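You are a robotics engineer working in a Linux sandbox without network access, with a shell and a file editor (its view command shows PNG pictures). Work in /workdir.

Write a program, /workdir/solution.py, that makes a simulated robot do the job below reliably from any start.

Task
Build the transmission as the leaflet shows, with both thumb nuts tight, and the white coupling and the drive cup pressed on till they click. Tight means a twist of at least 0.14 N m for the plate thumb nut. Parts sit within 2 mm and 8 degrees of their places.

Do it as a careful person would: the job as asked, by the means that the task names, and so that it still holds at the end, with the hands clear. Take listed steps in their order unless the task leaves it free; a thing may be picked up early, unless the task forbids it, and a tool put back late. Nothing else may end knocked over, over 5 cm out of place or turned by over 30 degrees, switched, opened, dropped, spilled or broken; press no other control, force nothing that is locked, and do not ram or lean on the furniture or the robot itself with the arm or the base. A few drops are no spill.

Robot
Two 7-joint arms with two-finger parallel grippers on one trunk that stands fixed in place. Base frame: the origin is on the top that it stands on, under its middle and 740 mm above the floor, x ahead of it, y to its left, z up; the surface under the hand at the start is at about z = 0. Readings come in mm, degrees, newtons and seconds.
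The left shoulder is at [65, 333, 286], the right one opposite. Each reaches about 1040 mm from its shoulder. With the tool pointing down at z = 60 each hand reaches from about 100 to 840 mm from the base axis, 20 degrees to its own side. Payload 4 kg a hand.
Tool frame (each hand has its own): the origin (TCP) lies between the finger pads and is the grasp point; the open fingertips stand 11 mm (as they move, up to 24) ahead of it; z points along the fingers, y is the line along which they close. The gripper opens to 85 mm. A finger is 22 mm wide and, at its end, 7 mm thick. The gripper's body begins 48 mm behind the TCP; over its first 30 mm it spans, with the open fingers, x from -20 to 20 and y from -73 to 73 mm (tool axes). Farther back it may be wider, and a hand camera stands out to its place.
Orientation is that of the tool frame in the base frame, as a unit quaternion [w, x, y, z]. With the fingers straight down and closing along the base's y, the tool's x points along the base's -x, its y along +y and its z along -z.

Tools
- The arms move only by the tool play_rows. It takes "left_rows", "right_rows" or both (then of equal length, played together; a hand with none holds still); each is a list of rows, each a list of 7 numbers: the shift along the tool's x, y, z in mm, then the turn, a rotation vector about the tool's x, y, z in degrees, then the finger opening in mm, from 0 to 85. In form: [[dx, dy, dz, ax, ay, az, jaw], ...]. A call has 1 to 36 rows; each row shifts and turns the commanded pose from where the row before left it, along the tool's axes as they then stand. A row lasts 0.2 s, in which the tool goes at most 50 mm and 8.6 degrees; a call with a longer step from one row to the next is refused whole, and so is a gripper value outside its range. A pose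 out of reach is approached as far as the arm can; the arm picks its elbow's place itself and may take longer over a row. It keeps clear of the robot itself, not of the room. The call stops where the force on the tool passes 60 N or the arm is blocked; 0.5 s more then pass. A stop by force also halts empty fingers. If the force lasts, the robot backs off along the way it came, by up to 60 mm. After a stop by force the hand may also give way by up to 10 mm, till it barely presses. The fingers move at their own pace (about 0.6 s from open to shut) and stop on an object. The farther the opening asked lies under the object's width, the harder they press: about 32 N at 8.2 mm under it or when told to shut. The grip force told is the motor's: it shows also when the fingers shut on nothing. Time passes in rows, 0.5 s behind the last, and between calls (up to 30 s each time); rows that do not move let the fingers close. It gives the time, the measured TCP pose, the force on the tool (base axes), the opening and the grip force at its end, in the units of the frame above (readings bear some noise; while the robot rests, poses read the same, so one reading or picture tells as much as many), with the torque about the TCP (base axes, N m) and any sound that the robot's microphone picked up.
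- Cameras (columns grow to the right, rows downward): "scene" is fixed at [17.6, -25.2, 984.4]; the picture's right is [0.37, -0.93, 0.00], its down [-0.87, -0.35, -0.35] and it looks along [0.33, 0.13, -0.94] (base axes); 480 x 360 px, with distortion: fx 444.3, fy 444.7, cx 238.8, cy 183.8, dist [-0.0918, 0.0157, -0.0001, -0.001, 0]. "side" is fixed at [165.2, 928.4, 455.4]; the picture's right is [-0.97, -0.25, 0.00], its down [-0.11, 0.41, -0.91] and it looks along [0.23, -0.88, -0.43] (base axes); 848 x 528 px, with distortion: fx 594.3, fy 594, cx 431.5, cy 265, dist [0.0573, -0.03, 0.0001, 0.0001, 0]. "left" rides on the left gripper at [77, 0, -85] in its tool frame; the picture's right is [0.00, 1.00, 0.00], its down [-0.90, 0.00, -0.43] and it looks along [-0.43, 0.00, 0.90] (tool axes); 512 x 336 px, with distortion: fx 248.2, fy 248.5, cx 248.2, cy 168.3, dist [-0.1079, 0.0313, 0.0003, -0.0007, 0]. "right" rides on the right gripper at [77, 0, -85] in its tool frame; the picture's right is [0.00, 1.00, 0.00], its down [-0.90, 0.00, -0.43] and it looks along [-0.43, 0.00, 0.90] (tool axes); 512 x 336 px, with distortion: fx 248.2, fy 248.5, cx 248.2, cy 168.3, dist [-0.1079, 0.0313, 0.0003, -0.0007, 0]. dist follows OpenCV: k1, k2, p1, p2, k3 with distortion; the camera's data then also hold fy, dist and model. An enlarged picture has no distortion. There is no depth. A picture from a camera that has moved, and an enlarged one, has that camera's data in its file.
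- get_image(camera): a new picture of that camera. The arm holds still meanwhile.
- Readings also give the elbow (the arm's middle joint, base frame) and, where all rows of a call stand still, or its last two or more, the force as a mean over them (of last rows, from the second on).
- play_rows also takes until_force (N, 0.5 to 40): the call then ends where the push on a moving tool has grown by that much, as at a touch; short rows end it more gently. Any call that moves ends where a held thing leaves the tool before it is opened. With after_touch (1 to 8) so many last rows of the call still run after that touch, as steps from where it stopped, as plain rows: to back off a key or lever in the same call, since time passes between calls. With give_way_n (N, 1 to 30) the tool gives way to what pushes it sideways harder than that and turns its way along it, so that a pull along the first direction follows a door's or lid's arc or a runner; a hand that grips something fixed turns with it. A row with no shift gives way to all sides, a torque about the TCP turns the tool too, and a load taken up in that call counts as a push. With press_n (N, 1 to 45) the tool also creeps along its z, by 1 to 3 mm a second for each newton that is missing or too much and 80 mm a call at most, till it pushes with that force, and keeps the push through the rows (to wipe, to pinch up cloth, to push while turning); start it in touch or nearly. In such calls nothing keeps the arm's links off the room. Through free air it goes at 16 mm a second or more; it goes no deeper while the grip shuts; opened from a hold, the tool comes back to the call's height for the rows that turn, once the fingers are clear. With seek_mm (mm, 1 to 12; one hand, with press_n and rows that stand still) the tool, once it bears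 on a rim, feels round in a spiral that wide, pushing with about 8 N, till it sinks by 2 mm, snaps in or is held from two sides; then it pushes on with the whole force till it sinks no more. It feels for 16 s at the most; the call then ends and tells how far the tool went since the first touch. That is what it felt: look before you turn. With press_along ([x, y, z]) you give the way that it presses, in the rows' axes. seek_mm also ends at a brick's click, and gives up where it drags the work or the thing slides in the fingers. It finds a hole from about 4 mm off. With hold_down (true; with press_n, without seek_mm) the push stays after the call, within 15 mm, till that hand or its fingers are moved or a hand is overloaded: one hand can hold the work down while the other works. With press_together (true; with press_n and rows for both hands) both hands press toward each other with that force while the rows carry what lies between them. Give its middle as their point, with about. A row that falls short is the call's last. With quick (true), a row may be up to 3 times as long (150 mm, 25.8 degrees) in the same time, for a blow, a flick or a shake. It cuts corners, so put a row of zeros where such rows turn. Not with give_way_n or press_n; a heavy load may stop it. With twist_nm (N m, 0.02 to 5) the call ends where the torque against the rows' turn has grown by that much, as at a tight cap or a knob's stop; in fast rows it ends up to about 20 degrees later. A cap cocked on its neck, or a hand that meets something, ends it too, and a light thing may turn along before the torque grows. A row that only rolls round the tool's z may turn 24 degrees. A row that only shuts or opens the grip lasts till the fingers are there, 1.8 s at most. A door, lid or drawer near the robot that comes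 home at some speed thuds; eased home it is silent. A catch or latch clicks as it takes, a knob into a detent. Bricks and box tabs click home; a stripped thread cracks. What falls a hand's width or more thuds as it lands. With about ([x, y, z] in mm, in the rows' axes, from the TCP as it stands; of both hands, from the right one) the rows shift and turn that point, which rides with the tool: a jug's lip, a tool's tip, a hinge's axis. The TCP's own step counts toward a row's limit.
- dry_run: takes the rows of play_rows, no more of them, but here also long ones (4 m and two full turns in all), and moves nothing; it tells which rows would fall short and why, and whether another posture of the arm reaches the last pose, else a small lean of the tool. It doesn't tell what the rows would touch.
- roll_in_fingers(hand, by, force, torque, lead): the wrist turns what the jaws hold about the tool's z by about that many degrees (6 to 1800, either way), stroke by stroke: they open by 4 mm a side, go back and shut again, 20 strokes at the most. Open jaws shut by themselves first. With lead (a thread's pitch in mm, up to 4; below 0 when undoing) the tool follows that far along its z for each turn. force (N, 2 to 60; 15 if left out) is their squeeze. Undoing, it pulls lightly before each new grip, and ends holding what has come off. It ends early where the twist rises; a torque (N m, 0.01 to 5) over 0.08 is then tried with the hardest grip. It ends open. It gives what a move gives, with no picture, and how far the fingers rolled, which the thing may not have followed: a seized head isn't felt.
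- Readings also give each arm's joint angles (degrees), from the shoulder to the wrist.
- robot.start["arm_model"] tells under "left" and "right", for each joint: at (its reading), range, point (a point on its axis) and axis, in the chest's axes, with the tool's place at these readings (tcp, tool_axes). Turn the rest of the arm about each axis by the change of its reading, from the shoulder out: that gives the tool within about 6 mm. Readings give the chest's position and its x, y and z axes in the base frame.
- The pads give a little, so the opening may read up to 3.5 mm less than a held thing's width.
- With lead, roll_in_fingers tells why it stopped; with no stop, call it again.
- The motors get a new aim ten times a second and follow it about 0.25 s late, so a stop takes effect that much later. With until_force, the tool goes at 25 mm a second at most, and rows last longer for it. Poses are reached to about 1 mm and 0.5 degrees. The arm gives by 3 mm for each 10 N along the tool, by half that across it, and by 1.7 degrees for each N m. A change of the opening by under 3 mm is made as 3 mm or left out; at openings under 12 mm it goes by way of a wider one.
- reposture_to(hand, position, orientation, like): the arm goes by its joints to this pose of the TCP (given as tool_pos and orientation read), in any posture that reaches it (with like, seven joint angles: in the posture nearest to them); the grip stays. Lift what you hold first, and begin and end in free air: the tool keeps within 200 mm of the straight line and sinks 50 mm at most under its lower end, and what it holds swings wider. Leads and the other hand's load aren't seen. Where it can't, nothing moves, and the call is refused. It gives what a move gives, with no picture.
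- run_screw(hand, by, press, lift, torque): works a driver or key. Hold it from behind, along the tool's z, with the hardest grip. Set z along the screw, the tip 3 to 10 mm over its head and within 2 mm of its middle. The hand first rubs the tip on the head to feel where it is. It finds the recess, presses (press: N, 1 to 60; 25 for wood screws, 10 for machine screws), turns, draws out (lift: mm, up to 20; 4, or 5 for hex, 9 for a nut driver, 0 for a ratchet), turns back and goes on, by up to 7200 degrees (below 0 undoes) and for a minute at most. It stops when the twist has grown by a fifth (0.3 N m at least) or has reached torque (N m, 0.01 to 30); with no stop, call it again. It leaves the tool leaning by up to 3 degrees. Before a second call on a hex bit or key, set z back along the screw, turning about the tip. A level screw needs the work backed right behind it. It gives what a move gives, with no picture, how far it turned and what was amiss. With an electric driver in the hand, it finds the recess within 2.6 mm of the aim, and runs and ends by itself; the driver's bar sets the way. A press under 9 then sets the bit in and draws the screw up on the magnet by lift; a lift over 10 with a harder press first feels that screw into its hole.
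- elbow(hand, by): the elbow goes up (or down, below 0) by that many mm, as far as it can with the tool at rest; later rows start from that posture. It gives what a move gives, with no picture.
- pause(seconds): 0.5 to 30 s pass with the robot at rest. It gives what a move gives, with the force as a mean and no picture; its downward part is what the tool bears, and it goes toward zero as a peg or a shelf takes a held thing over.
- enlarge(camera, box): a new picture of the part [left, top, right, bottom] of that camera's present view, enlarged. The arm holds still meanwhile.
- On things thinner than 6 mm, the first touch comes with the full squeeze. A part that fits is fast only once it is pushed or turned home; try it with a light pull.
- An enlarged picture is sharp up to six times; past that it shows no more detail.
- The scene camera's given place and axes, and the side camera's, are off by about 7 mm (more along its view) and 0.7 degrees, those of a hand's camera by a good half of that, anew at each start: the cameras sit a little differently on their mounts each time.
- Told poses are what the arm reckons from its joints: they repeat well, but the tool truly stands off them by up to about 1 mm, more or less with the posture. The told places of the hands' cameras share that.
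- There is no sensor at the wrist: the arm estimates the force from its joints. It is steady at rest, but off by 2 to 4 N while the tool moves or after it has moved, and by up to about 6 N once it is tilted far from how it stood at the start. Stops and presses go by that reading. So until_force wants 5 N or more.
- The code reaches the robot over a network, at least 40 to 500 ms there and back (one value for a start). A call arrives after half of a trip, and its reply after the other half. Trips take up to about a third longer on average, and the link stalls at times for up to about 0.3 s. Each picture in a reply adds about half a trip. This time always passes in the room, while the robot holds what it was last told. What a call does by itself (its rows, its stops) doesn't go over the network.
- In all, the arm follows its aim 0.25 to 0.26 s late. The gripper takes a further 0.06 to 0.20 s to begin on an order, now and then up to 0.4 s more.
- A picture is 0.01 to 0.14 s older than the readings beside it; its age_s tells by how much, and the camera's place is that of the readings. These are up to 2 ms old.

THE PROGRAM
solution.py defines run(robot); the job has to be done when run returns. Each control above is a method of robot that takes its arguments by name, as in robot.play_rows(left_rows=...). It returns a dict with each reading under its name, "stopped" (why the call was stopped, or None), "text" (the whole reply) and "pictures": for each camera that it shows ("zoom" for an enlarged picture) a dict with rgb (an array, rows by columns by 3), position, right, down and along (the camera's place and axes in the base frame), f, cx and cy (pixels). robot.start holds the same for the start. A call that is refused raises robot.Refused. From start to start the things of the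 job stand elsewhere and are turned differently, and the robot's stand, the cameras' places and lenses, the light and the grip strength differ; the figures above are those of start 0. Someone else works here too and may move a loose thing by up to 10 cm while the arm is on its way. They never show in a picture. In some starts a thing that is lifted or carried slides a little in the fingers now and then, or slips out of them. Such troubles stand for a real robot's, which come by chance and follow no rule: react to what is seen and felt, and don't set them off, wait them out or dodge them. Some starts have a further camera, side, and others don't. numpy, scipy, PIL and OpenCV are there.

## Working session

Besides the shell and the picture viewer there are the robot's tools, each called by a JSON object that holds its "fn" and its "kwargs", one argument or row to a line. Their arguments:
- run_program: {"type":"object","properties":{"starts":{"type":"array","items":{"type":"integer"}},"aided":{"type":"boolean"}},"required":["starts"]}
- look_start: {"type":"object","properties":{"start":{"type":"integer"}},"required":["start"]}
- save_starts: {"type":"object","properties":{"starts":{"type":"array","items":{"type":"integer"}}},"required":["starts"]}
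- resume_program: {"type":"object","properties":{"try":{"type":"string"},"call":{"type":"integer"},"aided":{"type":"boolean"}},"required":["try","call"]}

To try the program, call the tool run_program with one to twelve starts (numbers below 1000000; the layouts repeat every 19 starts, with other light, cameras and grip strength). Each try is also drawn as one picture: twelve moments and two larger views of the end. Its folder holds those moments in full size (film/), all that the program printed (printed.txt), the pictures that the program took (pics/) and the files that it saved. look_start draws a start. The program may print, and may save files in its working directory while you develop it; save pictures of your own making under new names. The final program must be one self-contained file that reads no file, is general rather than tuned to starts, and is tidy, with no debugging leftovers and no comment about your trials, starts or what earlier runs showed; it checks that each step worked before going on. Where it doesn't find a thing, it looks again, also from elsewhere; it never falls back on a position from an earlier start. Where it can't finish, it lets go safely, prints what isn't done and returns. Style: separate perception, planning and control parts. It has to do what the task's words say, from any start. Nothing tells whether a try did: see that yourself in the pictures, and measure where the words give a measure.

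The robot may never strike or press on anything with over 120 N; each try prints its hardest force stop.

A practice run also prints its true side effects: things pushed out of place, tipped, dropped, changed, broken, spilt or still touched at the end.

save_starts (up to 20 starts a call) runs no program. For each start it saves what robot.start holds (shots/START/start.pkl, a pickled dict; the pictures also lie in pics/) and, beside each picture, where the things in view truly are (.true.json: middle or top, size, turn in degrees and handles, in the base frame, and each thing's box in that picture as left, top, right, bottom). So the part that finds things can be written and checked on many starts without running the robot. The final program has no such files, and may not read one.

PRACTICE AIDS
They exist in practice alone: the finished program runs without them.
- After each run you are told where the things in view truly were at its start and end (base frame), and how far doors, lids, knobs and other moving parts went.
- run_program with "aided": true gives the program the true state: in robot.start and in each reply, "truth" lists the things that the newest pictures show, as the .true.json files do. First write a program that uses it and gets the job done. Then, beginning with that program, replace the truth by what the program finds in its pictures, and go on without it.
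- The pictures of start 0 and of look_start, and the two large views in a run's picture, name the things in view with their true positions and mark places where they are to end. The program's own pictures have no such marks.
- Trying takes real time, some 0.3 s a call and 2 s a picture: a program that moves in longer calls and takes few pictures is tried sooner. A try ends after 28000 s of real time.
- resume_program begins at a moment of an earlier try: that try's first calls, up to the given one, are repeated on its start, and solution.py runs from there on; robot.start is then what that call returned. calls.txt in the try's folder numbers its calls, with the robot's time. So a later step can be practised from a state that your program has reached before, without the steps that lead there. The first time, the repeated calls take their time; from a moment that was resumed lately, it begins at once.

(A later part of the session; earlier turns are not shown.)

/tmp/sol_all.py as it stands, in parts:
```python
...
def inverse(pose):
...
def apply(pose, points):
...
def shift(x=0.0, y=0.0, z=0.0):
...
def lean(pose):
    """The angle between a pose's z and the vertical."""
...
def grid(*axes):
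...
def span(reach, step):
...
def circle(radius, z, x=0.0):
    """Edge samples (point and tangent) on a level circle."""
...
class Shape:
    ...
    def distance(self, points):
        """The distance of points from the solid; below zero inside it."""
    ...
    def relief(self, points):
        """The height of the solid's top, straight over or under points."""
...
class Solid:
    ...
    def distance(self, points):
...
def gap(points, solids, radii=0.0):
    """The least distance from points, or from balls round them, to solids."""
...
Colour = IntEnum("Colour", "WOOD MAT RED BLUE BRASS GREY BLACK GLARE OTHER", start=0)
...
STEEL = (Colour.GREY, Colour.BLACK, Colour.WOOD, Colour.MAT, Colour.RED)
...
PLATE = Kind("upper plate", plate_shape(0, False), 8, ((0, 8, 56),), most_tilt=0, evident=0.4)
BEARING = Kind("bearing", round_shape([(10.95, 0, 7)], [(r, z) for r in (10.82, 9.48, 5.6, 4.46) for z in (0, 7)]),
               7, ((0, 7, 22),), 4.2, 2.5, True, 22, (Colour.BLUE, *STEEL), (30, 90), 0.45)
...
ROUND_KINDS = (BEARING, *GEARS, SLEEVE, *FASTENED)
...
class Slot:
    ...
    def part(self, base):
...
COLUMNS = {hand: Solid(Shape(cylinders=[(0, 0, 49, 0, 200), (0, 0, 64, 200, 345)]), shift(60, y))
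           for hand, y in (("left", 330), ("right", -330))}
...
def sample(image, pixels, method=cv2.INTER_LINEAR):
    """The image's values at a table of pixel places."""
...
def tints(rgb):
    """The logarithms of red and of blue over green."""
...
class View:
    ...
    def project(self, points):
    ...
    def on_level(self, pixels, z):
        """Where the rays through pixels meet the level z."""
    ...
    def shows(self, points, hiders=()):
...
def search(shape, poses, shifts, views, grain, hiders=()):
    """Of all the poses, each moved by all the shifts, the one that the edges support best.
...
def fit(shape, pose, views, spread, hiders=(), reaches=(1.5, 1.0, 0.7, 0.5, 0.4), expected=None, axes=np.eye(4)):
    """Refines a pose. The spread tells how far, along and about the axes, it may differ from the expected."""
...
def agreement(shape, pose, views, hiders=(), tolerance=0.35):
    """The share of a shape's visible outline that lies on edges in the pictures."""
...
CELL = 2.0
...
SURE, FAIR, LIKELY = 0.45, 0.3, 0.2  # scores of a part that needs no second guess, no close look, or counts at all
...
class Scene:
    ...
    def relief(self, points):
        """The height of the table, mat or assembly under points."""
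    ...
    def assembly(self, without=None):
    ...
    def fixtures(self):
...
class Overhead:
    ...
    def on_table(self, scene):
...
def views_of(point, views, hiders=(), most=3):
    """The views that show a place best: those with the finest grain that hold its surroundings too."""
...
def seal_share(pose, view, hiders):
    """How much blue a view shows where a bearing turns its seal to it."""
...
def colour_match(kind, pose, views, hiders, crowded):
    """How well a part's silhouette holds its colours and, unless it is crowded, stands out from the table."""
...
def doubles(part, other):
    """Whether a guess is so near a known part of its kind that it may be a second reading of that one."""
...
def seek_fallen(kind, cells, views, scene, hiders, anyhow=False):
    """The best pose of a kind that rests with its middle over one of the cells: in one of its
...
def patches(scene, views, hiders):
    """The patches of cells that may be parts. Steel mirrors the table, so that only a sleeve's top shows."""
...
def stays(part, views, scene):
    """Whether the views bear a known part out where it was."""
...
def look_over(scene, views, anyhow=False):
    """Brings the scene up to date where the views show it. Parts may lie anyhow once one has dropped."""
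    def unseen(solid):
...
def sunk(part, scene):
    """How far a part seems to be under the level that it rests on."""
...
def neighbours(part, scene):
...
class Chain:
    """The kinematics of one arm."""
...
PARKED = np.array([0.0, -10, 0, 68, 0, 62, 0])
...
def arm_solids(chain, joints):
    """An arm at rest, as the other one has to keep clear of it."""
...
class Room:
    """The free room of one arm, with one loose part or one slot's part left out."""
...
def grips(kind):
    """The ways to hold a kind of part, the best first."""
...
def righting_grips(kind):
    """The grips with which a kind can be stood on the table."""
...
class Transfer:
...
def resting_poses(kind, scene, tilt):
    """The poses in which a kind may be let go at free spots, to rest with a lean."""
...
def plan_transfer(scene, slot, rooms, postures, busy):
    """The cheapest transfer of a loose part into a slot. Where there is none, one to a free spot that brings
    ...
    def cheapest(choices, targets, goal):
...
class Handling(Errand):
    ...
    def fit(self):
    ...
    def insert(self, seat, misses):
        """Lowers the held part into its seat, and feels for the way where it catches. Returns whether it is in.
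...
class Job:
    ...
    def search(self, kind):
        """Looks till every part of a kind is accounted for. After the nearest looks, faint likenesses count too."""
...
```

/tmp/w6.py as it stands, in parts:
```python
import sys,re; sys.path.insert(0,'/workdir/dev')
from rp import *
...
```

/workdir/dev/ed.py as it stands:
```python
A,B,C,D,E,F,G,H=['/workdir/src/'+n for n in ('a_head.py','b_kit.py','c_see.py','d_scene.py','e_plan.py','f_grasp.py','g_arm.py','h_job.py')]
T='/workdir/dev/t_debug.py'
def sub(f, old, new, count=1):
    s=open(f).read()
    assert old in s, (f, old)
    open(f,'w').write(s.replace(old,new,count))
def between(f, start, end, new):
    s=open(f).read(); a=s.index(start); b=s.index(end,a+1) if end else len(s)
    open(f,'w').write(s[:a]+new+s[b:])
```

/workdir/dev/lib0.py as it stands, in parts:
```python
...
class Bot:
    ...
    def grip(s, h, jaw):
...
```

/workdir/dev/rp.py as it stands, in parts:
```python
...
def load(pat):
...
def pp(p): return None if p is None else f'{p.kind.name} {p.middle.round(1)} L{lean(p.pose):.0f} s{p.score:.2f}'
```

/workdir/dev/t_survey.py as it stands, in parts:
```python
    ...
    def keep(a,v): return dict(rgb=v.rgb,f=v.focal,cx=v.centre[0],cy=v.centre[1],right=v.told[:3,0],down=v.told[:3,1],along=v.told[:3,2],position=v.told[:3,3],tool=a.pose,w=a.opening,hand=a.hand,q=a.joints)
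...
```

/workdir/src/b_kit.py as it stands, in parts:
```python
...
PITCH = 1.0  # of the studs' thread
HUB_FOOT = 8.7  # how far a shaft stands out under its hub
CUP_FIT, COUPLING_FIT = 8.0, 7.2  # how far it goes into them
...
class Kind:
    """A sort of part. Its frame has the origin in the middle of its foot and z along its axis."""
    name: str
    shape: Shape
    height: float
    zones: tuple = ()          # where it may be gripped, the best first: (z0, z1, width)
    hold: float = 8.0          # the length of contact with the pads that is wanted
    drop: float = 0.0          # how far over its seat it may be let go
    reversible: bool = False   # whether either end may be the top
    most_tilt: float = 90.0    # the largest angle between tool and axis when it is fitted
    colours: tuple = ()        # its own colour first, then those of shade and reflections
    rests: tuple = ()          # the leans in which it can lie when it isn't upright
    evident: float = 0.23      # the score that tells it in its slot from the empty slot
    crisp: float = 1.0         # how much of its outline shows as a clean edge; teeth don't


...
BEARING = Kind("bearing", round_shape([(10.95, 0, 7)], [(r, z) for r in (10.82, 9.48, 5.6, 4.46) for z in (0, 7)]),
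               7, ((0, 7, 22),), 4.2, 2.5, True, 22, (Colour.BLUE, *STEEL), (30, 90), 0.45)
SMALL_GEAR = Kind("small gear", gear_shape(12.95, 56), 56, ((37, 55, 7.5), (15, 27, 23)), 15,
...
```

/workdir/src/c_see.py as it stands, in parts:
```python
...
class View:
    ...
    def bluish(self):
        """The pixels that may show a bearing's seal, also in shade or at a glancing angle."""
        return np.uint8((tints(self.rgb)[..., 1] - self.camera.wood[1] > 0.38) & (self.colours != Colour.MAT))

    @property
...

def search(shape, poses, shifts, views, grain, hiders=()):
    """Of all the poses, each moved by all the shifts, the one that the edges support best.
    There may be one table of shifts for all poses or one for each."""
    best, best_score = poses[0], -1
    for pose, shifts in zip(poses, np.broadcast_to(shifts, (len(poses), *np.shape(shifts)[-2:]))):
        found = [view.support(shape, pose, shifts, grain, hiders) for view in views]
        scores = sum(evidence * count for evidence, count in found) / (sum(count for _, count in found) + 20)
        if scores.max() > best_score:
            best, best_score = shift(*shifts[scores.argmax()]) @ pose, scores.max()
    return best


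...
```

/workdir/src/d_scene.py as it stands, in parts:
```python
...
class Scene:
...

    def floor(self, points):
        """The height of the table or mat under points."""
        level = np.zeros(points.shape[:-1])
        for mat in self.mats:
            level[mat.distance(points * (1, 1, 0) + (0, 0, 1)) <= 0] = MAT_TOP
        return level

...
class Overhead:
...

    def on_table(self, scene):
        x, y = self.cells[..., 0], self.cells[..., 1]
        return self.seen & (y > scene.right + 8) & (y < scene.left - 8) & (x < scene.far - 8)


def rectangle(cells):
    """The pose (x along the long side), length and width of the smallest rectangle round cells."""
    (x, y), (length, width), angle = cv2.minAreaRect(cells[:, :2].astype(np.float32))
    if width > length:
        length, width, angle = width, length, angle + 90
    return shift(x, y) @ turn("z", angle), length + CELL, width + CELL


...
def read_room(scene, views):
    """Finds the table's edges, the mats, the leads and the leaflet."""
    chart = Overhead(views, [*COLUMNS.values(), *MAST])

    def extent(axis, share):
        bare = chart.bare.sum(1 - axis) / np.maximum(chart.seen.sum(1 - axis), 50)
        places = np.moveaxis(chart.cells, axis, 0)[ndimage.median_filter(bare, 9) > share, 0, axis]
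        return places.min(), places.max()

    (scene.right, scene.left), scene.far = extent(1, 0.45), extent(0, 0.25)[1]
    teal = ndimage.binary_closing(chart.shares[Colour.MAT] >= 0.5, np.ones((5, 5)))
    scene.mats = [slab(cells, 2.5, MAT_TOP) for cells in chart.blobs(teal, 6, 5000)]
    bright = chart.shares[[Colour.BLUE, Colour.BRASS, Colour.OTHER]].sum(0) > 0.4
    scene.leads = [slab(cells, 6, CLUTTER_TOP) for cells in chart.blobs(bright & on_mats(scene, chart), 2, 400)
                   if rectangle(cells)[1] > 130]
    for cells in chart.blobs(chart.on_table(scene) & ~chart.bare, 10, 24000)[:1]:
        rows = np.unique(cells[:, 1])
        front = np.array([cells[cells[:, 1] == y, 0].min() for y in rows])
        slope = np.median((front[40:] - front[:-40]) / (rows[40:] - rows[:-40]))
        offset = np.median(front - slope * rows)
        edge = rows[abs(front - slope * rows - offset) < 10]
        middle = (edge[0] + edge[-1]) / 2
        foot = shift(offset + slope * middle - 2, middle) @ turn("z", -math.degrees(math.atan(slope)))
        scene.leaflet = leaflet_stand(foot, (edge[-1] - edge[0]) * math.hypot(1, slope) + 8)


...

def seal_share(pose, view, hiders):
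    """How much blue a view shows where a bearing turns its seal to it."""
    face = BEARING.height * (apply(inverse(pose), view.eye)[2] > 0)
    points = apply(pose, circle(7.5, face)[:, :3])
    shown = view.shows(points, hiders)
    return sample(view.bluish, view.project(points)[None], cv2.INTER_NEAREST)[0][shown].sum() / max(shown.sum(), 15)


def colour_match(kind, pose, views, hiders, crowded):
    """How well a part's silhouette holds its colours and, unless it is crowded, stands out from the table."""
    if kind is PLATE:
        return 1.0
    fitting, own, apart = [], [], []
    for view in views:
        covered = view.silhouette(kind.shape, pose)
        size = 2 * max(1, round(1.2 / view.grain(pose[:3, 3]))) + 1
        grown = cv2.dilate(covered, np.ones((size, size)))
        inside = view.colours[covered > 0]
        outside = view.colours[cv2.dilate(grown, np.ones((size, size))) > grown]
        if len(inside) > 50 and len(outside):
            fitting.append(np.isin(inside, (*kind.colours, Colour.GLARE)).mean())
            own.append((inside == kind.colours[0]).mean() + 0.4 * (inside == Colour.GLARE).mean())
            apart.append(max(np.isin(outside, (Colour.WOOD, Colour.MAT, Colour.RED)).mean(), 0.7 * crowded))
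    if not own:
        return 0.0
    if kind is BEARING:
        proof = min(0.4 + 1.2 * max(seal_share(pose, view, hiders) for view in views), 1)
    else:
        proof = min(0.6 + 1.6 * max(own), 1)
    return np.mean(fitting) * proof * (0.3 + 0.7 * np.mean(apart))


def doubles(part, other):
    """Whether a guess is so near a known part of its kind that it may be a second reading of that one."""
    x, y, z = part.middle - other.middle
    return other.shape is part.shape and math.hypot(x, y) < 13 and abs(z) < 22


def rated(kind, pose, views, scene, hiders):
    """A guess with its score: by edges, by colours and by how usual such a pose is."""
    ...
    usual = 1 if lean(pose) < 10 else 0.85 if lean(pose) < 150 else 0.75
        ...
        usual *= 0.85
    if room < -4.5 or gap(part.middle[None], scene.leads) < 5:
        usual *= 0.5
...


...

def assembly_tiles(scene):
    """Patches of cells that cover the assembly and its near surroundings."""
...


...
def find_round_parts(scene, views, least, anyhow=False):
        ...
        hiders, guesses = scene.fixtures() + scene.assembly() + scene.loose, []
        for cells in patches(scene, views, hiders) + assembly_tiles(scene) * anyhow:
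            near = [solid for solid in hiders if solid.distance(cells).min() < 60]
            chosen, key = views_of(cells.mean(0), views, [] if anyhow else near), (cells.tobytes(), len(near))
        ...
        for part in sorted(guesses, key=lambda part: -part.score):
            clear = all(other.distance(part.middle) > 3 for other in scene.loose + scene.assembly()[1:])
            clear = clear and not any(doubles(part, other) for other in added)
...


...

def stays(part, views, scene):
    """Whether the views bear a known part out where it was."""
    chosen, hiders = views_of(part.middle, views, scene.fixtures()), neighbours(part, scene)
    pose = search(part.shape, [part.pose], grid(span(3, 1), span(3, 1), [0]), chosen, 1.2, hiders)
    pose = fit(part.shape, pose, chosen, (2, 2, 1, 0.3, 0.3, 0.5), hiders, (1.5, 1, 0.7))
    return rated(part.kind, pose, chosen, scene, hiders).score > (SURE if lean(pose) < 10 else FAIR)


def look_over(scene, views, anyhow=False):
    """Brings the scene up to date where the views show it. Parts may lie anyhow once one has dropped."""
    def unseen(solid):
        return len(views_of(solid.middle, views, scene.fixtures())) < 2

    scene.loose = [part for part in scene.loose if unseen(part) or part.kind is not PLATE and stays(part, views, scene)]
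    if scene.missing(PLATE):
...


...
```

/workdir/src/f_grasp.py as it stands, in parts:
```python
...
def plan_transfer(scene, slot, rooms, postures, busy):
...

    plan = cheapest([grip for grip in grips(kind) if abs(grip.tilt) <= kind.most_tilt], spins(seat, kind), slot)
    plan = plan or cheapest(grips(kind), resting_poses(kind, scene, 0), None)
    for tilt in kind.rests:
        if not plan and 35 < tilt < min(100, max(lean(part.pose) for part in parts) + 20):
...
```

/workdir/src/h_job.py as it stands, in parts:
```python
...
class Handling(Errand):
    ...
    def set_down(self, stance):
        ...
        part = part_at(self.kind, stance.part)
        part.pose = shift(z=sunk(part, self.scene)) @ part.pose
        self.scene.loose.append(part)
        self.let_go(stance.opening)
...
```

View /tmp/a.png

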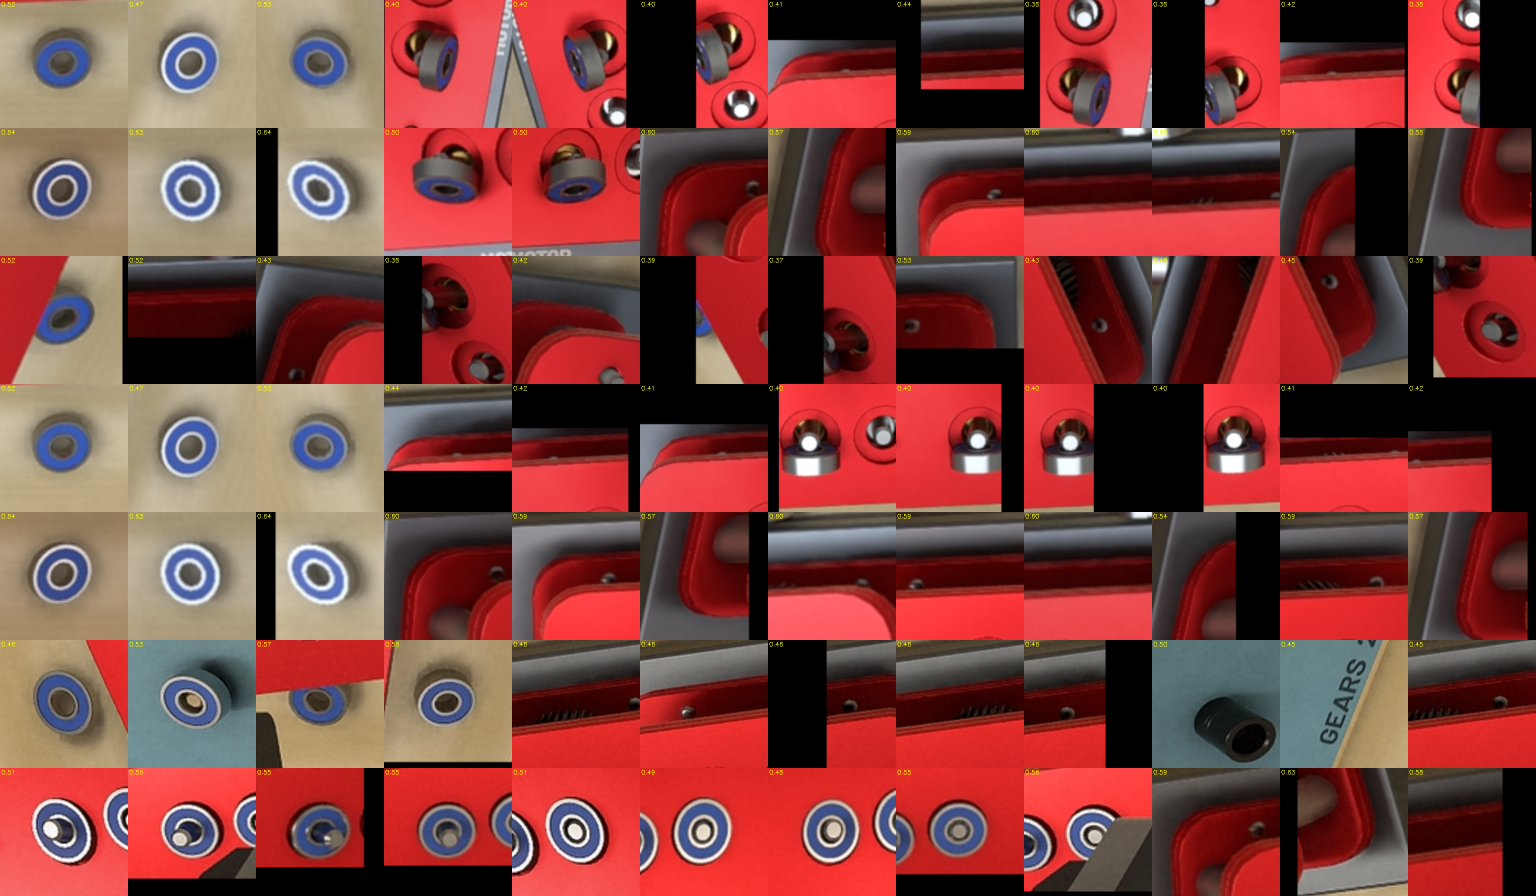

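```bash
cd /workdir/dev; export OMP_NUM_THREADS=1 OPENBLAS_NUM_THREADS=1; cat > /tmp/e3.py <<'E'
import sys; sys.path.insert(0,'/workdir/dev')
from ed import *
sub(C,'''        return np.uint8((tints(self.rgb)[..., 1] - self.camera.wood[1] > 0.38) & (self.colours != Colour.MAT))
''','''        red, blue = np.moveaxis(tints(self.rgb) - self.camera.wood, -1, 0)
        return np.uint8((blue > np.maximum(red, 0.38)) & (self.colours != Colour.MAT))
''')
sub(D,'math.hypot(x, y) < 13 and abs(z) < 22','math.hypot(x, y) < 7 + 0.8 * abs(z) and abs(z) < 25')
sub(D,'''def assembly_tiles(scene):''','''def seal_patches(scene, views, most=6):
    """Patches of cells round blue that no known bearing or lead accounts for, the clearest first."""
    known, spots = [part for part in scene.loose + scene.assembly() if part.kind is BEARING] + scene.leads, []
    for view in views:
        mask = cv2.morphologyEx(view.bluish, cv2.MORPH_CLOSE, np.ones((5, 5)))
        _, _, measures, middles = cv2.connectedComponentsWithStats(mask)
        for (_, _, width, height, area), middle in zip(measures[1:], middles[1:]):
            if area > 20:
                ray = np.array([view.on_level(middle, z) for z in range(90, 0, -2)])
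                spot = ray[np.argmax(ray[:, 2] - scene.relief(ray) < 8)]
                small, grain = max(width, height) * view.grain(spot) < 30, view.grain(spot)
                open_table = scene.holds(spot) and view.shows(spot[None], scene.fixtures())[0]
                if small and open_table and gap(ray[ray[:, 2] > spot[2] - 14], known) > 2:
                    spots.append((area * grain ** 2, spot))
    chosen = []
    for _, spot in sorted(spots, key=lambda entry: -entry[0]):
        chosen += [spot] * all(math.dist(spot, other) > 8 for other in chosen)
    return [spot + grid(span(10, CELL), span(10, CELL), [0]) for spot in chosen[:most]]


def assembly_tiles(scene):''')
sub(D,'''    def floor(self, points):''','''    def holds(self, points):
        """Which points are over the table."""
        x, y = points[..., 0], points[..., 1]
        return (y > self.right + 8) & (y < self.left - 8) & (x < self.far - 8)

    def floor(self, points):''')
between(D,'    def on_table(self, scene):','\n\ndef rectangle','''    def strange(self, scene):
        """The cells over the table that show something other than wood or mat."""
        return self.seen & scene.holds(self.cells) & ~self.bare
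''')
s=open(D).read().replace('chart.on_table(scene) & ~chart.bare','chart.strange(scene)'); open(D,'w').write(s)
sub(D,'''        for cells in patches(scene, views, hiders) + assembly_tiles(scene) * anyhow:
''','''        places = patches(scene, views, hiders)
        if anyhow:
            places += seal_patches(scene, views) if BEARING in kinds else []
            places += assembly_tiles(scene) if kinds != [BEARING] else []
        for cells in places:
''')
between(D,'def stays(part, views, scene):','def look_over','''def stays(part, views, scene):
    """Whether the views bear a known part out where it was."""
    if part.unsure or part.kind is PLATE:
        return False
    chosen, hiders = views_of(part.middle, views, scene.fixtures()), neighbours(part, scene)
    pose = search(part.shape, [part.pose], grid(span(3, 1), span(3, 1), [0]), chosen, 1.2, hiders)
    pose = fit(part.shape, pose, chosen, (2, 2, 1, 0.3, 0.3, 0.5), hiders, (1.5, 1, 0.7))
    return agreement(part.shape, pose, chosen, hiders) > SURE * part.kind.crisp


''')
sub(D,'if unseen(part) or part.kind is not PLATE and stays(part, views, scene)]','if unseen(part) or stays(part, views, scene)]')
E
python3 /tmp/e3.py; timeout 560 python3 /tmp/w6.py '022_start100:d002|d009|d011|d020|d024|d038|d040|d051|d058' '021_start101:d080|d085|d111|d113|d114|d117'
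```

```text
15
start100/d002 2s miss [] NEW bearing [243.6 -37.7 3.9] L0 s0.68 GONE 
 was [] new bearing [244. -38. 4.] L0 s0.68 T;
start100/d009 11s miss ['bearing'] NEW GONE 
 was ['bearing'] new
start100/d011 30s miss ['bearing'] NEW GONE 
 was ['bearing'] new
start100/d020 14s miss [] NEW bearing [255.1 -42.4 17.5] L0 s0.20 GONE 
 was ['bearing'] new bearing [255. -42. 18.] L0 s0.51 ;
start100/d024 12s miss [] NEW bearing [370.7 -22.1 10.1] L95 s0.31 GONE 
 was [] new bearing [371. -22. 10.] L95 s0.31 T;
start100/d038 1s miss [] NEW GONE 
 was ['bearing'] new
start100/d040 29s miss ['bearing'] NEW GONE 
 was ['bearing'] new
start100/d051 15s miss ['bearing'] NEW bearing [326.4 25.3 76.9] L28 s0.32 GONE bearing [ 514. -176.6 15. ] L74 s0.32
 was ['bearing'] new bearing [255. -43. 18.] L0 s0.36 ;
start100/d058 10s miss ['bearing'] NEW GONE 
 was ['bearing'] new
start101/d080 3s miss [] NEW bearing [240.1 101.7 3.5] L0 s0.71 GONE 
 was [] new bearing [240. 102. 3.] L0 s0.71 ;
start101/d085 12s miss ['bearing'] NEW GONE 
 was [] new bearing [249. 96. 18.] L0 s0.31 ;
start101/d111 27s miss ['bearing'] NEW GONE 
 was ['bearing'] new
start101/d113 6s miss ['bearing'] NEW GONE 
 was ['bearing'] new
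start101/d114 11s miss ['bearing'] NEW GONE 
 was [] new bearing [421. -45. 18.] L0 s0.24 ;
start101/d117 5s miss [] NEW bearing [499.8 197.5 10.6] L89 s0.38 GONE 
 was [] new bearing [319. 82. 76.] L9 s0.45 ;
```

```bash
cd /workdir/dev; export OMP_NUM_THREADS=1 OPENBLAS_NUM_THREADS=1; cat > /tmp/w8.py <<'E'
import sys,re; sys.path.insert(0,'/workdir/dev'); sys.path.insert(0,'/tmp')
from rp import *
for n in sys.argv[1:]:
    views,args=load(n); scene=args[0]; hid=scene.fixtures()+scene.assembly()+scene.loose
    t=time.time(); ps=seal_patches(scene,views); print(n,len(ps),f'{time.time()-t:.1f}s')
    for c in ps:
        near=[s for s in hid if s.distance(c).min()<60]; ch=views_of(c.mean(0),views)
        g=seek_fallen(BEARING,c,ch,scene,near,True)
        print('  ',c.mean(0).round(),len(ch),pp(g),f'ag {agreement(g.shape,g.pose,ch,near):.2f} col {colour_match(BEARING,g.pose,ch,near,True):.2f} gap {gap(apply(g.pose,g.shape.edges[::3,:3]),near):.1f}',[round(seal_share(g.pose,v,near),2) for v in ch],[doubles(g,o) for o in near if o.shape is g.shape], [round(float(o.distance(g.middle)),1) for o in scene.assembly()[1:] if o.distance(g.middle)<6])
E
python3 /tmp/w8.py 022_start100/d009 022_start100/d011 022_start100/d020 022_start100/d038 022_start100/d051 022_start100/d058
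```

```text
022_start100/d009 2 0.2s
   [310.  28.  66.] 3 bearing [312.8  25.8  72.5] L68 s0.39 ag 0.66 col 0.76 gap -1.6 [np.float64(1.0), np.float64(1.0), np.float64(0.0)] [np.False_, np.False_] [2.5]
   [310.  20.  66.] 3 bearing [312.9  25.8  72.6] L68 s0.39 ag 0.67 col 0.76 gap -1.5 [np.float64(1.0), np.float64(0.0), np.float64(1.0)] [np.False_, np.False_, np.False_] [2.5]
022_start100/d011 4 0.4s
   [310.  28.  66.] 3 bearing [311.2  27.   72.4] L67 s0.29 ag 0.49 col 0.76 gap -1.2 [np.float64(0.32), np.float64(1.0), np.float64(0.0)] [np.False_, np.False_] [2.3]
   [367. -15.   6.] 3 bearing [362.2 -10.7  37. ] L77 s0.08 ag 0.48 col 0.32 gap 10.0 [np.float64(0.0), np.float64(0.0), np.float64(0.0)] [np.False_, np.False_, np.False_] []
   [368. -28.   6.] 3 bearing [362.8 -14.3  38.3] L77 s0.08 ag 0.48 col 0.32 gap 10.9 [np.float64(0.0), np.float64(0.0), np.float64(0.0)] [np.False_, np.False_, np.False_] []
   [ 318. -277.   14.] 3 bearing [ 318.6 -287.8   15.8] L19 s0.05 ag 0.31 col 0.40 gap -5.5 [np.float64(0.0), np.float64(0.0), np.float64(0.0)] [] []
022_start100/d020 5 0.2s
   [369. -21.   6.] 3 bearing [370.4 -23.9  10.2] L83 s0.18 ag 0.51 col 0.54 gap 1.5 [np.float64(0.19), np.float64(0.05), np.float64(0.27)] [np.False_, np.False_, np.False_] []
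   [297. -32.  70.] 1 bearing [294.9 -41.6  69.4] L53 s0.11 ag 0.41 col 0.34 gap 0.4 [np.float64(0.0)] [np.False_, np.False_, np.False_] []
   [371. -29.   6.] 3 bearing [370.2 -23.8   9.8] L83 s0.17 ag 0.49 col 0.54 gap 1.3 [np.float64(0.05), np.float64(0.27), np.float64(0.19)] [np.False_, np.False_, np.False_] []
   [ 329. -280.   14.] 1 bearing [ 332.7 -277.3   22.5] L52 s0.11 ag 0.33 col 0.43 gap -1.2 [np.float64(0.03)] [] []Traceback (most recent call last):
  File "/tmp/w8.py", line 8, in <module>
    g=seek_fallen(BEARING,c,ch,scene,near,True)
  File "/tmp/sol_all.py", line 1103, in seek_fallen
    pose = search(kind.shape, poses, shifts, views[:2 + anyhow], 1.5, () if anyhow else hiders)
  File "/tmp/sol_all.py", line 673, in search
    if scores.max() > best_score:
       ^^^^^^^^^^
AttributeError: 'float' object has no attribute 'max'
```

```bash
cd /workdir/dev; export OMP_NUM_THREADS=1 OPENBLAS_NUM_THREADS=1; cat > /tmp/e4.py <<'E'
import sys; sys.path.insert(0,'/workdir/dev')
from ed import *
sub(D,'clear = all(other.distance(part.middle) > 3 for','clear = all(other.distance(part.middle) > 1.5 for')
between(D,'def seal_share(pose, view, hiders):','def colour_match','')
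sub(D,'        proof = min(0.4 + 1.2 * max(seal_share(pose, view, hiders) for view in views), 1)\n','        proof = seal_proof(pose, np.zeros((1, 3)), views, hiders)[0]\n')
sub(C,'''def search(shape, poses, shifts, views, grain, hiders=()):''','''def seal_proof(pose, shifts, views, hiders):
    """For each shift of a bearing's pose, a factor that is 1 if some view shows blue where its seal would be."""
    shares = []
    for view in views:
        face = BEARING.height * (apply(inverse(pose), view.eye)[2] > 0)
        points = apply(pose, circle(SEAL_RADIUS, face)[:, :3])
        shown = view.shows(points, hiders)
        blue = sample(view.bluish, view.project(points + shifts[:, None]), cv2.INTER_NEAREST)
        shares.append(blue[:, shown].sum(1) / max(shown.sum(), 15))
    return np.minimum(0.4 + 1.2 * np.max(shares, 0), 1)


def search(shape, poses, shifts, views, grain, hiders=()):''')
sub(C,'''        if scores.max() > best_score:
''','''        if shape is BEARING.shape:
            scores *= seal_proof(pose, shifts, views, hiders)
        if scores.max() > best_score:
''')
sub(B,'HUB_FOOT = 8.7','SEAL_RADIUS = 7.5  # to the middle of the blue ring on either face of a bearing\nHUB_FOOT = 8.7')
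E
python3 /tmp/e4.py; sed -i 's/\[round(seal_share(g.pose,v,near),2) for v in ch\],\[doubles(g,o) for o in near if o.shape is g.shape\],//; s/ch=views_of(c.mean(0),views)$/ch=views_of(c.mean(0),views)\n        if not ch: continue/' /tmp/w8.py; python3 /tmp/w8.py 022_start100/d009 022_start100/d011 022_start100/d020 022_start100/d038 022_start100/d040 022_start100/d051 022_start100/d058 021_start101/d111 021_start101/d085
```

```text
022_start100/d009 2 0.2s
   [310.  28.  66.] 3 bearing [312.8  25.8  72.5] L68 s0.39 ag 0.66 col 0.76 gap -1.6 [2.5]
   [310.  20.  66.] 3 bearing [312.9  25.8  72.6] L68 s0.39 ag 0.67 col 0.76 gap -1.5 [2.5]
022_start100/d011 4 0.4s
   [310.  28.  66.] 3 bearing [311.2  27.   72.4] L67 s0.29 ag 0.49 col 0.76 gap -1.2 [2.3]
   [367. -15.   6.] 3 bearing [362.2 -10.7  37. ] L77 s0.08 ag 0.48 col 0.32 gap 10.0 []
   [368. -28.   6.] 3 bearing [362.8 -14.3  38.3] L77 s0.08 ag 0.48 col 0.32 gap 10.9 []
   [ 318. -277.   14.] 3 bearing [ 318.5 -288.2   16.4] L51 s0.05 ag 0.36 col 0.39 gap -6.0 []
022_start100/d020 5 0.2s
   [369. -21.   6.] 3 bearing [369.4 -22.   11.5] L89 s0.36 ag 0.65 col 0.74 gap 2.0 []
   [297. -32.  70.] 1 bearing [306.3 -38.4  73. ] L53 s0.10 ag 0.34 col 0.39 gap -0.3 []
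   [371. -29.   6.] 3 bearing [369.4 -22.   11.5] L89 s0.36 ag 0.65 col 0.74 gap 2.0 []
   [ 329. -280.   14.] 1 bearing [ 326.8 -281.2   25.1] L61 s0.11 ag 0.36 col 0.40 gap -3.6 []
022_start100/d038 2 0.1s
   [316.  20.  66.] 3 bearing [313.6  25.7  69.8] L86 s0.42 ag 0.70 col 0.78 gap -3.8 [1.6]
   [315.  32.  66.] 3 bearing [322.   24.6  92.4] L94 s0.14 ag 0.33 col 0.58 gap 8.4 []
022_start100/d040 5 0.4s
   [315.  23.  62.] 3 bearing [312.   26.8  70. ] L85 s0.32 ag 0.52 col 0.80 gap -3.6 [1.6]
   [ 325. -279.   14.] 3 bearing [ 319.1 -288.1    7.1] L1 s0.11 ag 0.40 col 0.36 gap -3.8 []
   [313.  32.  64.] 3 bearing [311.9  26.8  70. ] L85 s0.32 ag 0.53 col 0.80 gap -3.7 [1.6]
   [368. -27.   6.] 3 bearing [367.6 -20.3  11.7] L93 s0.13 ag 0.46 col 0.36 gap 1.8 []
   [367. -14.   6.] 3 bearing [362.6 -13.3  36. ] L78 s0.09 ag 0.44 col 0.37 gap 9.8 []
022_start100/d051 6 0.2s
   [369. -20.   6.] 3 bearing [369.3 -21.9  11.2] L89 s0.25 ag 0.65 col 0.73 gap 2.3 []
   [297. -31.  70.] 1 bearing [297.2 -43.5  72.1] L53 s0.11 ag 0.42 col 0.35 gap 0.2 []
   [315.  20.  66.] 1 bearing [326.4  25.3  77. ] L28 s0.32 ag 0.44 col 0.97 gap -3.2 []
   [371. -29.   6.] 3 bearing [369.4 -21.9  11.4] L91 s0.25 ag 0.64 col 0.73 gap 2.3 []
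   [ 331. -282.   14.] 1 bearing [ 327.4 -286.1    9.4] L19 s0.10 ag 0.26 col 0.57 gap -4.2 []
022_start100/d058 4 0.1s
   [310.  26.  66.] 3 bearing [312.3  26.3  69.9] L85 s0.41 ag 0.66 col 0.80 gap -3.9 [1.4]
   [367. -23.   6.] 3 bearing [368.9 -21.4  11.6] L95 s0.23 ag 0.46 col 0.94 gap 2.9 []
   [348. -41.  70.] 3 bearing [352.6 -37.1  55.6] L49 s0.09 ag 0.21 col 0.57 gap -3.6 [3.9]
   [311.  37.  66.] 3 bearing [312.3  26.3  69.9] L85 s0.40 ag 0.66 col 0.80 gap -3.9 [1.4]
021_start101/d111 1 0.4s
   [309.  84.  80.] 3 bearing [310.2  76.6  72.4] L6 s0.14 ag 0.45 col 0.84 gap -2.8 [2.6]
021_start101/d085 4 0.2s
   [ 327. -230.   14.] 1 bearing [ 321.7 -235.1   10.3] L13 s0.06 ag 0.36 col 0.53 gap -5.8 []
   [ 215. -134.   14.] 1 bearing [ 217.8 -136.6   20.9] L64 s0.14 ag 0.49 col 0.38 gap 60.0 []
   [ 214. -123.   14.] 2 bearing [ 222.8 -132.7   22.2] L45 s0.13 ag 0.38 col 0.47 gap 60.0 []
   [ 213. -156.   14.] 1 bearing [ 218.4 -145.1   23.8] L62 s0.15 ag 0.50 col 0.38 gap 60.0 []
```

```bash
cd /workdir/dev; export OMP_NUM_THREADS=1 OPENBLAS_NUM_THREADS=1; cat > /tmp/e5.py <<'E'
import sys; sys.path.insert(0,'/workdir/dev')
from ed import *
sub(D,'clear = all(other.distance(part.middle) > 1.5 for other in scene.loose + scene.assembly()[1:])','clear = gap(part.middle[None], scene.loose) > 3 and gap(part.middle[None], scene.assembly()[1:]) > 0.5')
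sub(D,'if room < -4.5 or','if room < -5 or')
E
python3 /tmp/e5.py; cat pl2.py; ls ../runs/022_start100/state* | head -5; cat > /tmp/w9.py <<'E'
import sys; sys.path.insert(0,'/workdir/dev')
from rp import *
st=pickle.load(open('/workdir/runs/022_start100/state0454.pkl','rb')) if 0 else pickle.load(open(sorted(glob.glob('/workdir/runs/022_start100/state*'))[1],'rb'))
chains={h:Chain(st['start'],h) for h in COLUMNS}
def go(n,keep):
    views,args=load(n); scene=args[0]; scene.loose=[p for p in scene.loose if p.kind is not BEARING or p.middle[0]<450]; look_over(scene,views,True)
    scene.loose=[p for p in scene.loose if p.kind is not BEARING or keep(p)]
    print([pp(p) for p in scene.loose if p.kind is BEARING])
    rooms=lambda hand,without=None: Room(scene,hand,chains[hand],arm_solids(chains['left' if hand=='right' else 'right'],PARKED),without)
    slot=next(s for s in scene.slots if not s.filled); t=time.time()
    r=plan_transfer(scene,slot,rooms,{h:PARKED for h in COLUMNS},'right')
    print(f'{time.time()-t:.0f}s',r and (r.hand,r.grip.tilt,r.pick.opening,round(r.cost,1),r.slot and r.slot.name,'pick lean',round(180-lean(r.pick.part@r.grip.tool)),'place',r.place.part[:3,3],round(lean(r.place.part))),flush=True)
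k=int(sys.argv[1])
if k==0: go('022_start100/d009',lambda p:p.middle[2]>50); go('022_start100/d038',lambda p:p.middle[2]>50)
if k==1: go('022_start100/d020',lambda p:p.middle[0]>350)
E
python3 /tmp/w9.py 0 > /tmp/o0.txt 2>&1 & sleep 3; python3 /tmp/w9.py 1; wait; cat /tmp/o0.txt
```

```text
from pl import *
for path in sys.argv[1:]:
    scene,rooms,post_,busy=state(path)
    slot=[s for s in scene.slots if not s.done][0]
    t=time.time()
    try:
        r=plan_transfer(scene,slot,rooms,post_,busy)
        print(path,slot.name,pp(r.part),r.hand,'tilt',r.grip.tilt,'w',r.grip.width,r.grip.tool[:3,3],f'cost {r.cost:.1f}','pick lean',round(180-lean(r.pick.part@r.grip.tool)),'' if r.slot else f'RELAY {r.place.part[:3,3]} L{lean(r.place.part):.0f}',f'{time.time()-t:.0f}s')
    except Trouble as e: print(path,e,f'{time.time()-t:.0f}s')
../runs/022_start100/state0454.pkl
../runs/022_start100/state0495.pkl
../runs/022_start100/state0646.pkl
../runs/022_start100/state0712.pkl
../runs/022_start100/state0915.pkl
['bearing [369.4 -22.   11.5] L89 s0.36']
177s ('right', 75, 38, np.float64(7.4), None, 'pick lean', 16, 'place', array([ 216.5 , -100.  ,   13.82]), 90)
['bearing [312.9  25.8  72.6] L68 s0.39']
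19s ('right', 22, 38, np.float64(4.2), None, 'pick lean', 46, 'place', array([220.,  80.,   6.]), 0)
['bearing [313.6  25.7  69.8] L86 s0.42']
215s ('right', 40, 38, np.float64(8.8), None, 'pick lean', 46, 'place', array([158.25, -43.03,  13.82]), 90)
```

```bash
cd /workdir/dev; export OMP_NUM_THREADS=1 OPENBLAS_NUM_THREADS=1; cat > /tmp/e6.py <<'E'
import sys; sys.path.insert(0,'/workdir/dev')
from ed import *
sub(B,'''    crisp: float = 1.0 ''','''    topples: tuple = ()        # leans from which it falls upright when it is let go
    crisp: float = 1.0 ''')
sub(B,'(Colour.BLUE, *STEEL), (30, 90), 0.45)','(Colour.BLUE, *STEEL), (30, 90), 0.45, (45,))')
sub(F,'''    plan = plan or cheapest(grips(kind), resting_poses(kind, scene, 0), None)
''','''    plan = plan or cheapest(righting_grips(kind), resting_poses(kind, scene, 0), None)
    for tilt in kind.topples:
        plan = plan or cheapest(grips(kind), resting_poses(kind, scene, tilt), None)
''')
sub(H,'''        part.pose = shift(z=sunk(part, self.scene)) @ part.pose
''','''        part.pose, part.unsure = shift(z=sunk(part, self.scene)) @ part.pose, lean(part.pose) > 10
''')
E
python3 /tmp/e6.py; python3 /tmp/w9.py 0 > /tmp/o0.txt 2>&1 & sleep 3; python3 /tmp/w9.py 1; wait; cat /tmp/o0.txt; python3 - <<'E'
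import sys; sys.path.insert(0,'/workdir/dev')
from rp import *
for k in (*ROUND_KINDS,PLATE): print(k.name,len(grips(k)),len(righting_grips(k)),sorted({g.tilt for g in righting_grips(k)}))
E
```

```text
['bearing [369.4 -22.   11.5] L89 s0.36']
5s ('right', 75, 38, np.float64(8.2), None, 'pick lean', 16, 'place', array([217.53,  80.  ,  10.65]), 45)
['bearing [312.9  25.8  72.6] L68 s0.39']
17s ('right', 22, 38, np.float64(4.2), None, 'pick lean', 46, 'place', array([220.,  80.,   6.]), 0)
['bearing [313.6  25.7  69.8] L86 s0.42']
21s ('right', 40, 38, np.float64(7.6), None, 'pick lean', 46, 'place', array([220.  ,  -2.47,  10.65]), 45)
bearing 184 96 [-50, -40, -30, -22, -15, -10, -5, 0, 5, 10, 15, 22, 30, 40, 50, 60]
small gear 516 272 [-60, -50, -40, -30, -22, -15, -10, -5, 0, 5, 10, 15, 22, 30, 40, 50, 60]
idler gear 534 287 [-60, -50, -40, -30, -22, -15, -10, -5, 0, 5, 10, 15, 22, 30, 40, 50, 60]
large gear 498 272 [-60, -50, -40, -30, -22, -15, -10, -5, 0, 5, 10, 15, 22, 30, 40, 50, 60]
sleeve 218 137 [-50, -40, -30, -22, -15, -10, -5, 0, 5, 10, 15, 22, 30, 40, 50, 60]
thumb nut 334 123 [-50, -40, -30, -22, -15, -10, -5, 0, 5, 10, 15, 22, 30, 40, 50, 60]
drive cup 338 141 [-50, -40, -30, -22, -15, -10, -5, 0, 5, 10, 15, 22, 30, 40, 50, 60]
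coupling 334 109 [-50, -40, -30, -22, -15, -10, -5, 0, 5, 10, 15, 22, 30, 40, 50, 60]
upper plate 18 18 [0]
```

```bash
cd /workdir; sed -n '452,457p;492,497p' runs/022_start100/calls.txt | cut -c1-150; grep -n "^49[3-6] " runs/022_start100/log.txt | cut -c1-120; cat dev/mk.py; cat /tmp/stop.py; cat dev/t_drop.py; cat /tmp/cfg.py
```

```text
452 752.2 s enlarge
453 753.4 s play_rows
454 754.3 s play_rows
455 755.8 s play_rows
456 759.7 s reposture_to
457 759.9 s enlarge
492 848.2 s play_rows
493 848.4 s enlarge
494 850.4 s play_rows
495 851.4 s play_rows
496 852.9 s play_rows
497 858.2 s reposture_to
19:494 t850.4 play_rows right [55.31 94.94  2.48  0.17  0.38  0.07] 13.0 {} -> [319.4  27.  124.3] F[-1.5  0.  -0.9] M[ 
20:495 t851.4 play_rows right [0. 0. 0. 0. 0. 0.] 13.0 {} -> [319.3  26.9 124.2] F[-1.6 -0.1 -1. ] M[ 0.04 -0.21  0.09] 
21:496 t852.9 play_rows right [0. 0. 0. 0. 0. 0.] 85.0 {} -> [319.3  26.9 124.1] F[-1.6 -0.1 -1. ] M[ 0.03 -0.18  0.1 ] 
import sys, glob, zlib, base64
src='\n\n'.join(open(f).read().strip('\n')+'\n' for f in sorted(glob.glob('/workdir/src/*.py')))
if len(sys.argv)>1 and sys.argv[1]=='final': open('/workdir/solution.py','w').write(src); sys.exit()
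st=''; extra=''
for a in sys.argv[1:]:
    if a.endswith('.pkl'): st=base64.b64encode(zlib.compress(open(a,'rb').read())).decode()
    elif a.endswith('.py'): extra+=open(a).read()
open('/workdir/solution.py','w').write(src+f'\nSTATE={st!r}\n'+open('/workdir/dev/t_debug.py').read()+extra)

STOP = 'thumb nut at the motor end'
_step2 = Job.step
def step2(self, slot):
    if slot.name == STOP: raise GiveUp('test over')
    return _step2(self, slot)
Job.step = step2

# ---- forced drops (practice only) ----
import random
DROP = dict(rng=None, left=None, rate=RATE, kinds=KINDS, done={})
_take = Handling.take
def take(self, pose):
    if DROP['rng'] is None: DROP['rng'] = random.Random(int(DBG['start']['pictures']['scene']['rgb'].sum()) + SEED if 'scene' in DBG['start']['pictures'] else SEED)
    r = DROP['rng']; key = self.slot.name if self.slot else None
    DROP['left'] = None
    if key and key not in DROP['done']:
        DROP['done'][key] = 1
        if r.random() < DROP['kinds'].get(self.kind.name, DROP['rate']): DROP['left'] = r.choice(WHEN)
    return _take(self, pose)
Handling.take = take
def _drop(arm):
    DROP['left'] = None; j = arm.jaw
    say('FORCED DROP', arm.load.kind.name, arm.riders(arm.pose)[1].middle)
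    arm.set_jaw(arm.opening + 4); arm.set_jaw(j); arm.arrive()
    raise Trouble('forced drop')
_go, _sw = Arm.go, Arm.swing
def _due(arm):
    if arm.load is None or DROP['left'] is None: return False
    DROP['left'] -= 1
    return DROP['left'] < 0
def go(self, goal, stride=40.0):
    if _due(self):
        _go(self, self.aim @ twist(DROP['rng'].uniform(0.2, 1) * untwist(inverse(self.aim) @ goal)), stride); _drop(self)
    return _go(self, goal, stride)
def swing(self, goal, joints):
    if _due(self):
        q = self.joints + DROP['rng'].uniform(0.3, 1) * (joints - self.joints); _sw(self, self.chain.forward(q)[0], q); _drop(self)
    return _sw(self, goal, joints)
Arm.go, Arm.swing = go, swing

RATE, SEED, WHEN = 0.25, 3, (1, 2, 2, 3, 3, 4, 4, 5)
KINDS = {'upper plate': 0.6, 'bearing': 0.15}
```

```bash
cd /workdir; python3 dev/mk.py runs/022_start100/state0495.pkl /tmp/stop.py
```

```text
(no output)
```

{"fn": "resume_program", "kwargs": {
  "try": "022_start100",
  "call": 495,
  "aided": true
}}

```text
start 100: the program ran to its end; ended at 1111 s after 157 calls; force stops 0; side effects: none; picture: runs/023_start100/film.png
truly, at the start (base frame, mm): transmission base middle [320.0, -11.0, 35.0], turned -87.0 degrees; sealed bearing middle [277.0, 277.0, 18.0], turned -87.0 degrees; sealed bearing middle [280.0, 221.0, 18.0], turned -87.0 degrees; sealed bearing middle [283.0, 165.0, 18.0], turned -87.0 degrees; sealed bearing middle [225.0, 275.0, 18.0], turned -87.0 degrees; sealed bearing middle [228.0, 219.0, 18.0], turned -87.0 degrees; sealed bearing middle [231.0, 163.0, 18.0], turned -87.0 degrees; small gear middle [138.0, 287.0, 11.0], turned -87.0 degrees; idler gear middle [403.0, 320.0, 31.0], turned 97.0 degrees;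 large gear middle [198.0, -86.0, 28.0], turned -44.0 degrees; pillar sleeve middle [493.0, 308.0, 16.0], turned 83.0 degrees; pillar sleeve middle [203.0, 24.0, 16.0], turned -48.0 degrees; upper plate middle [398.0, -251.0, 19.0], turned -90.0 degrees; plate thumb nut middle [434.0, 33.0, 7.0], turned 152.0 degrees; plate thumb nut middle [241.0, -309.0, 14.0], turned 70.0 degrees; motor coupling middle [99.0, -261.0, 8.0], turned -21.0 degrees
truly, at the end (base frame, mm): transmission base middle [320.0, -11.0, 35.0], turned -87.0 degrees; sealed bearing middle [321.0, -40.0, 63.0], turned -103.0 degrees; sealed bearing middle [318.0, 27.0, 63.0], turned 89.0 degrees; sealed bearing middle [318.0, 27.0, 24.0], turned -102.0 degrees; sealed bearing middle [320.0, 0.0, 63.0], turned 171.0 degrees; small gear middle [318.0, 27.0, 46.0], turned -90.0 degrees; idler gear middle [320.0, 0.0, 42.0], turned 53.0 degrees; large gear middle [321.0, -40.0, 46.0], turned -29.0 degrees; pillar sleeve middle [316.0, 63.0, 40.0], turned 55.0 degrees; upper plate middle [320.0, -12.0, 59.0], turned -87.0 degrees; plate thumb nut middle [434.0, 33.0, 7.0], turned 152.0 degrees; plate thumb nut middle [241.0, -309.0, 14.0], turned 70.0 degrees; motor coupling middle [99.0, -261.0, 8.0], turned -21.0 degrees; drive cup middle [318.0, -286.0, 18.0], turned -90.0 degrees
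                                                                                                                                                                                                                                                                                                                                                                                                                                                                                                                                                                                                                                                                                                                                                                                                                                                                                                                                                                                                                                                                                                                                                                                                                                                                                                                                                                                                                                                                                                                                                                                                                                                                                                                                                                                                                                                                                                                                                                                                                                                                                                                                                                                                                                                                                                                                                                                                                                                                                                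                                                                              
TROUBLES 0 [] cpu 45
```

```bash
cd /workdir; cut -c1-200 runs/023_start100/printed.txt | grep -v '^ *$' | grep -v "  hand \|  seat \|  base \| there " | head -60
```

```text
[511 t874]   over d002 13.5s 12 views; missing [] new bearing [326.  21.  70.] L104 s0.39 T;
[518 t908]   again bearing d003 1.4s [322.96  22.94  71.94] lean 107.0 hd 149.2 moved [-0.39  0.22  0.58] s0.37 truth[sealed bearing d[ 0.82 -1.81 -0.08] tilt107]
[518 t908] PLAN upper motor bearing 11.2s right from [325.82  21.19  70.92] lean 107 tilt 22 w 22 open 38 cost 4.2 RELAY
[523 t927]   again bearing d004 1.1s [328.3   19.96  69.83] lean 71.5 hd 132.7 moved [-0.41  0.38  0.02] s0.44 truth[sealed bearing d[ 0.4  -1.43 -0.06] tilt107]
[538 t952] PLAN upper motor bearing 0.8s right from [243.64 -37.74   3.86] lean 0 tilt 0 w 22 open 38 cost 0.7 
[543 t958]   again bearing d008 0.1s [243.52 -37.74   0.08] lean 0.1 hd -0.0 moved [-0.12 -0.01 -0.28] s0.68 truth[sealed bearing d[ 0.52 -1.74 -0.42] tilt0]
[561 t977]   touch bearing over 1.4 [ 0.27 -0.04] F [-0.7 -0.4 -0.3]
[567 t982]   slot d015 0.1s bearing misfit [0.4  0.34 1.12] s0.79 truth[sealed bearing d[ 0.37 -1.09 -0.48] tilt0]
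[567 t982] PLAN upper idler bearing 1.3s right from [180.   80.    3.5] lean 0 tilt 0 w 22 open 38 cost 0.3 
[572 t989]   again bearing d016 0.1s [181.14  79.63   0.23] lean 0.0 hd -30.0 moved [ 1.14 -0.37  0.23] s0.66 truth[sealed bearing d[ 0.14 -1.37 -0.27] tilt180]
[590 t1010]   touch bearing over 0.9 [0.58 0.31] F [-2.1 -0.4 -1. ]
[596 t1016]   slot d023 0.1s bearing misfit [0.76 0.42 2.13] s0.72 truth[sealed bearing d[ 0.47 -1.17 -0.12] tilt180] truth[upper plate d[ 0.47 10.83  3.88] tilt0]
[596 t1016] PLAN upper axle bearing 5.0s right from [369.42 -22.2   11.03] lean 88 tilt 75 w 22 open 38 cost 8.5 RELAY
[601 t1029]   again bearing d024 1.2s [372.39 -21.37  10.66] lean 87.5 hd -176.7 moved [-0.5   0.44 -0.21] s0.35 truth[sealed bearing d[-0.08 -0.76 -0.19] tilt90]
[622 t1074]   again bearing d028 0.7s [214.58  79.15   0.1 ] lean 0.1 hd -0.0 moved [-5.42 -0.85 -6.52] s0.61 truth[sealed bearing d[ 0.58 -0.85 -0.4 ] tilt0]
[622 t1074] PLAN upper axle bearing 1.5s right from [214.58  79.15   3.6 ] lean 0 tilt 0 w 22 open 38 cost 0.1 
[627 t1081]   again bearing d029 0.1s [214.56  79.13   0.21] lean 0.1 hd 0.0 moved [-0.02 -0.02  0.11] s0.72 truth[sealed bearing d[ 0.56 -0.87 -0.29] tilt0]
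[645 t1102]   touch bearing over 1.0 [-0.15  0.19] F [-0.5 -0.6 -0.9]
[651 t1107]   slot d036 0.1s bearing misfit [0.91 0.1  1.97] s0.71 truth[sealed bearing d[ 0.47 -1.56 -0.48] tilt0]
Giving up test over
Not done: thumb nut at the motor end, thumb nut at the axle end, drive cup, coupling
TROUBLES 0 [] cpu 45
```

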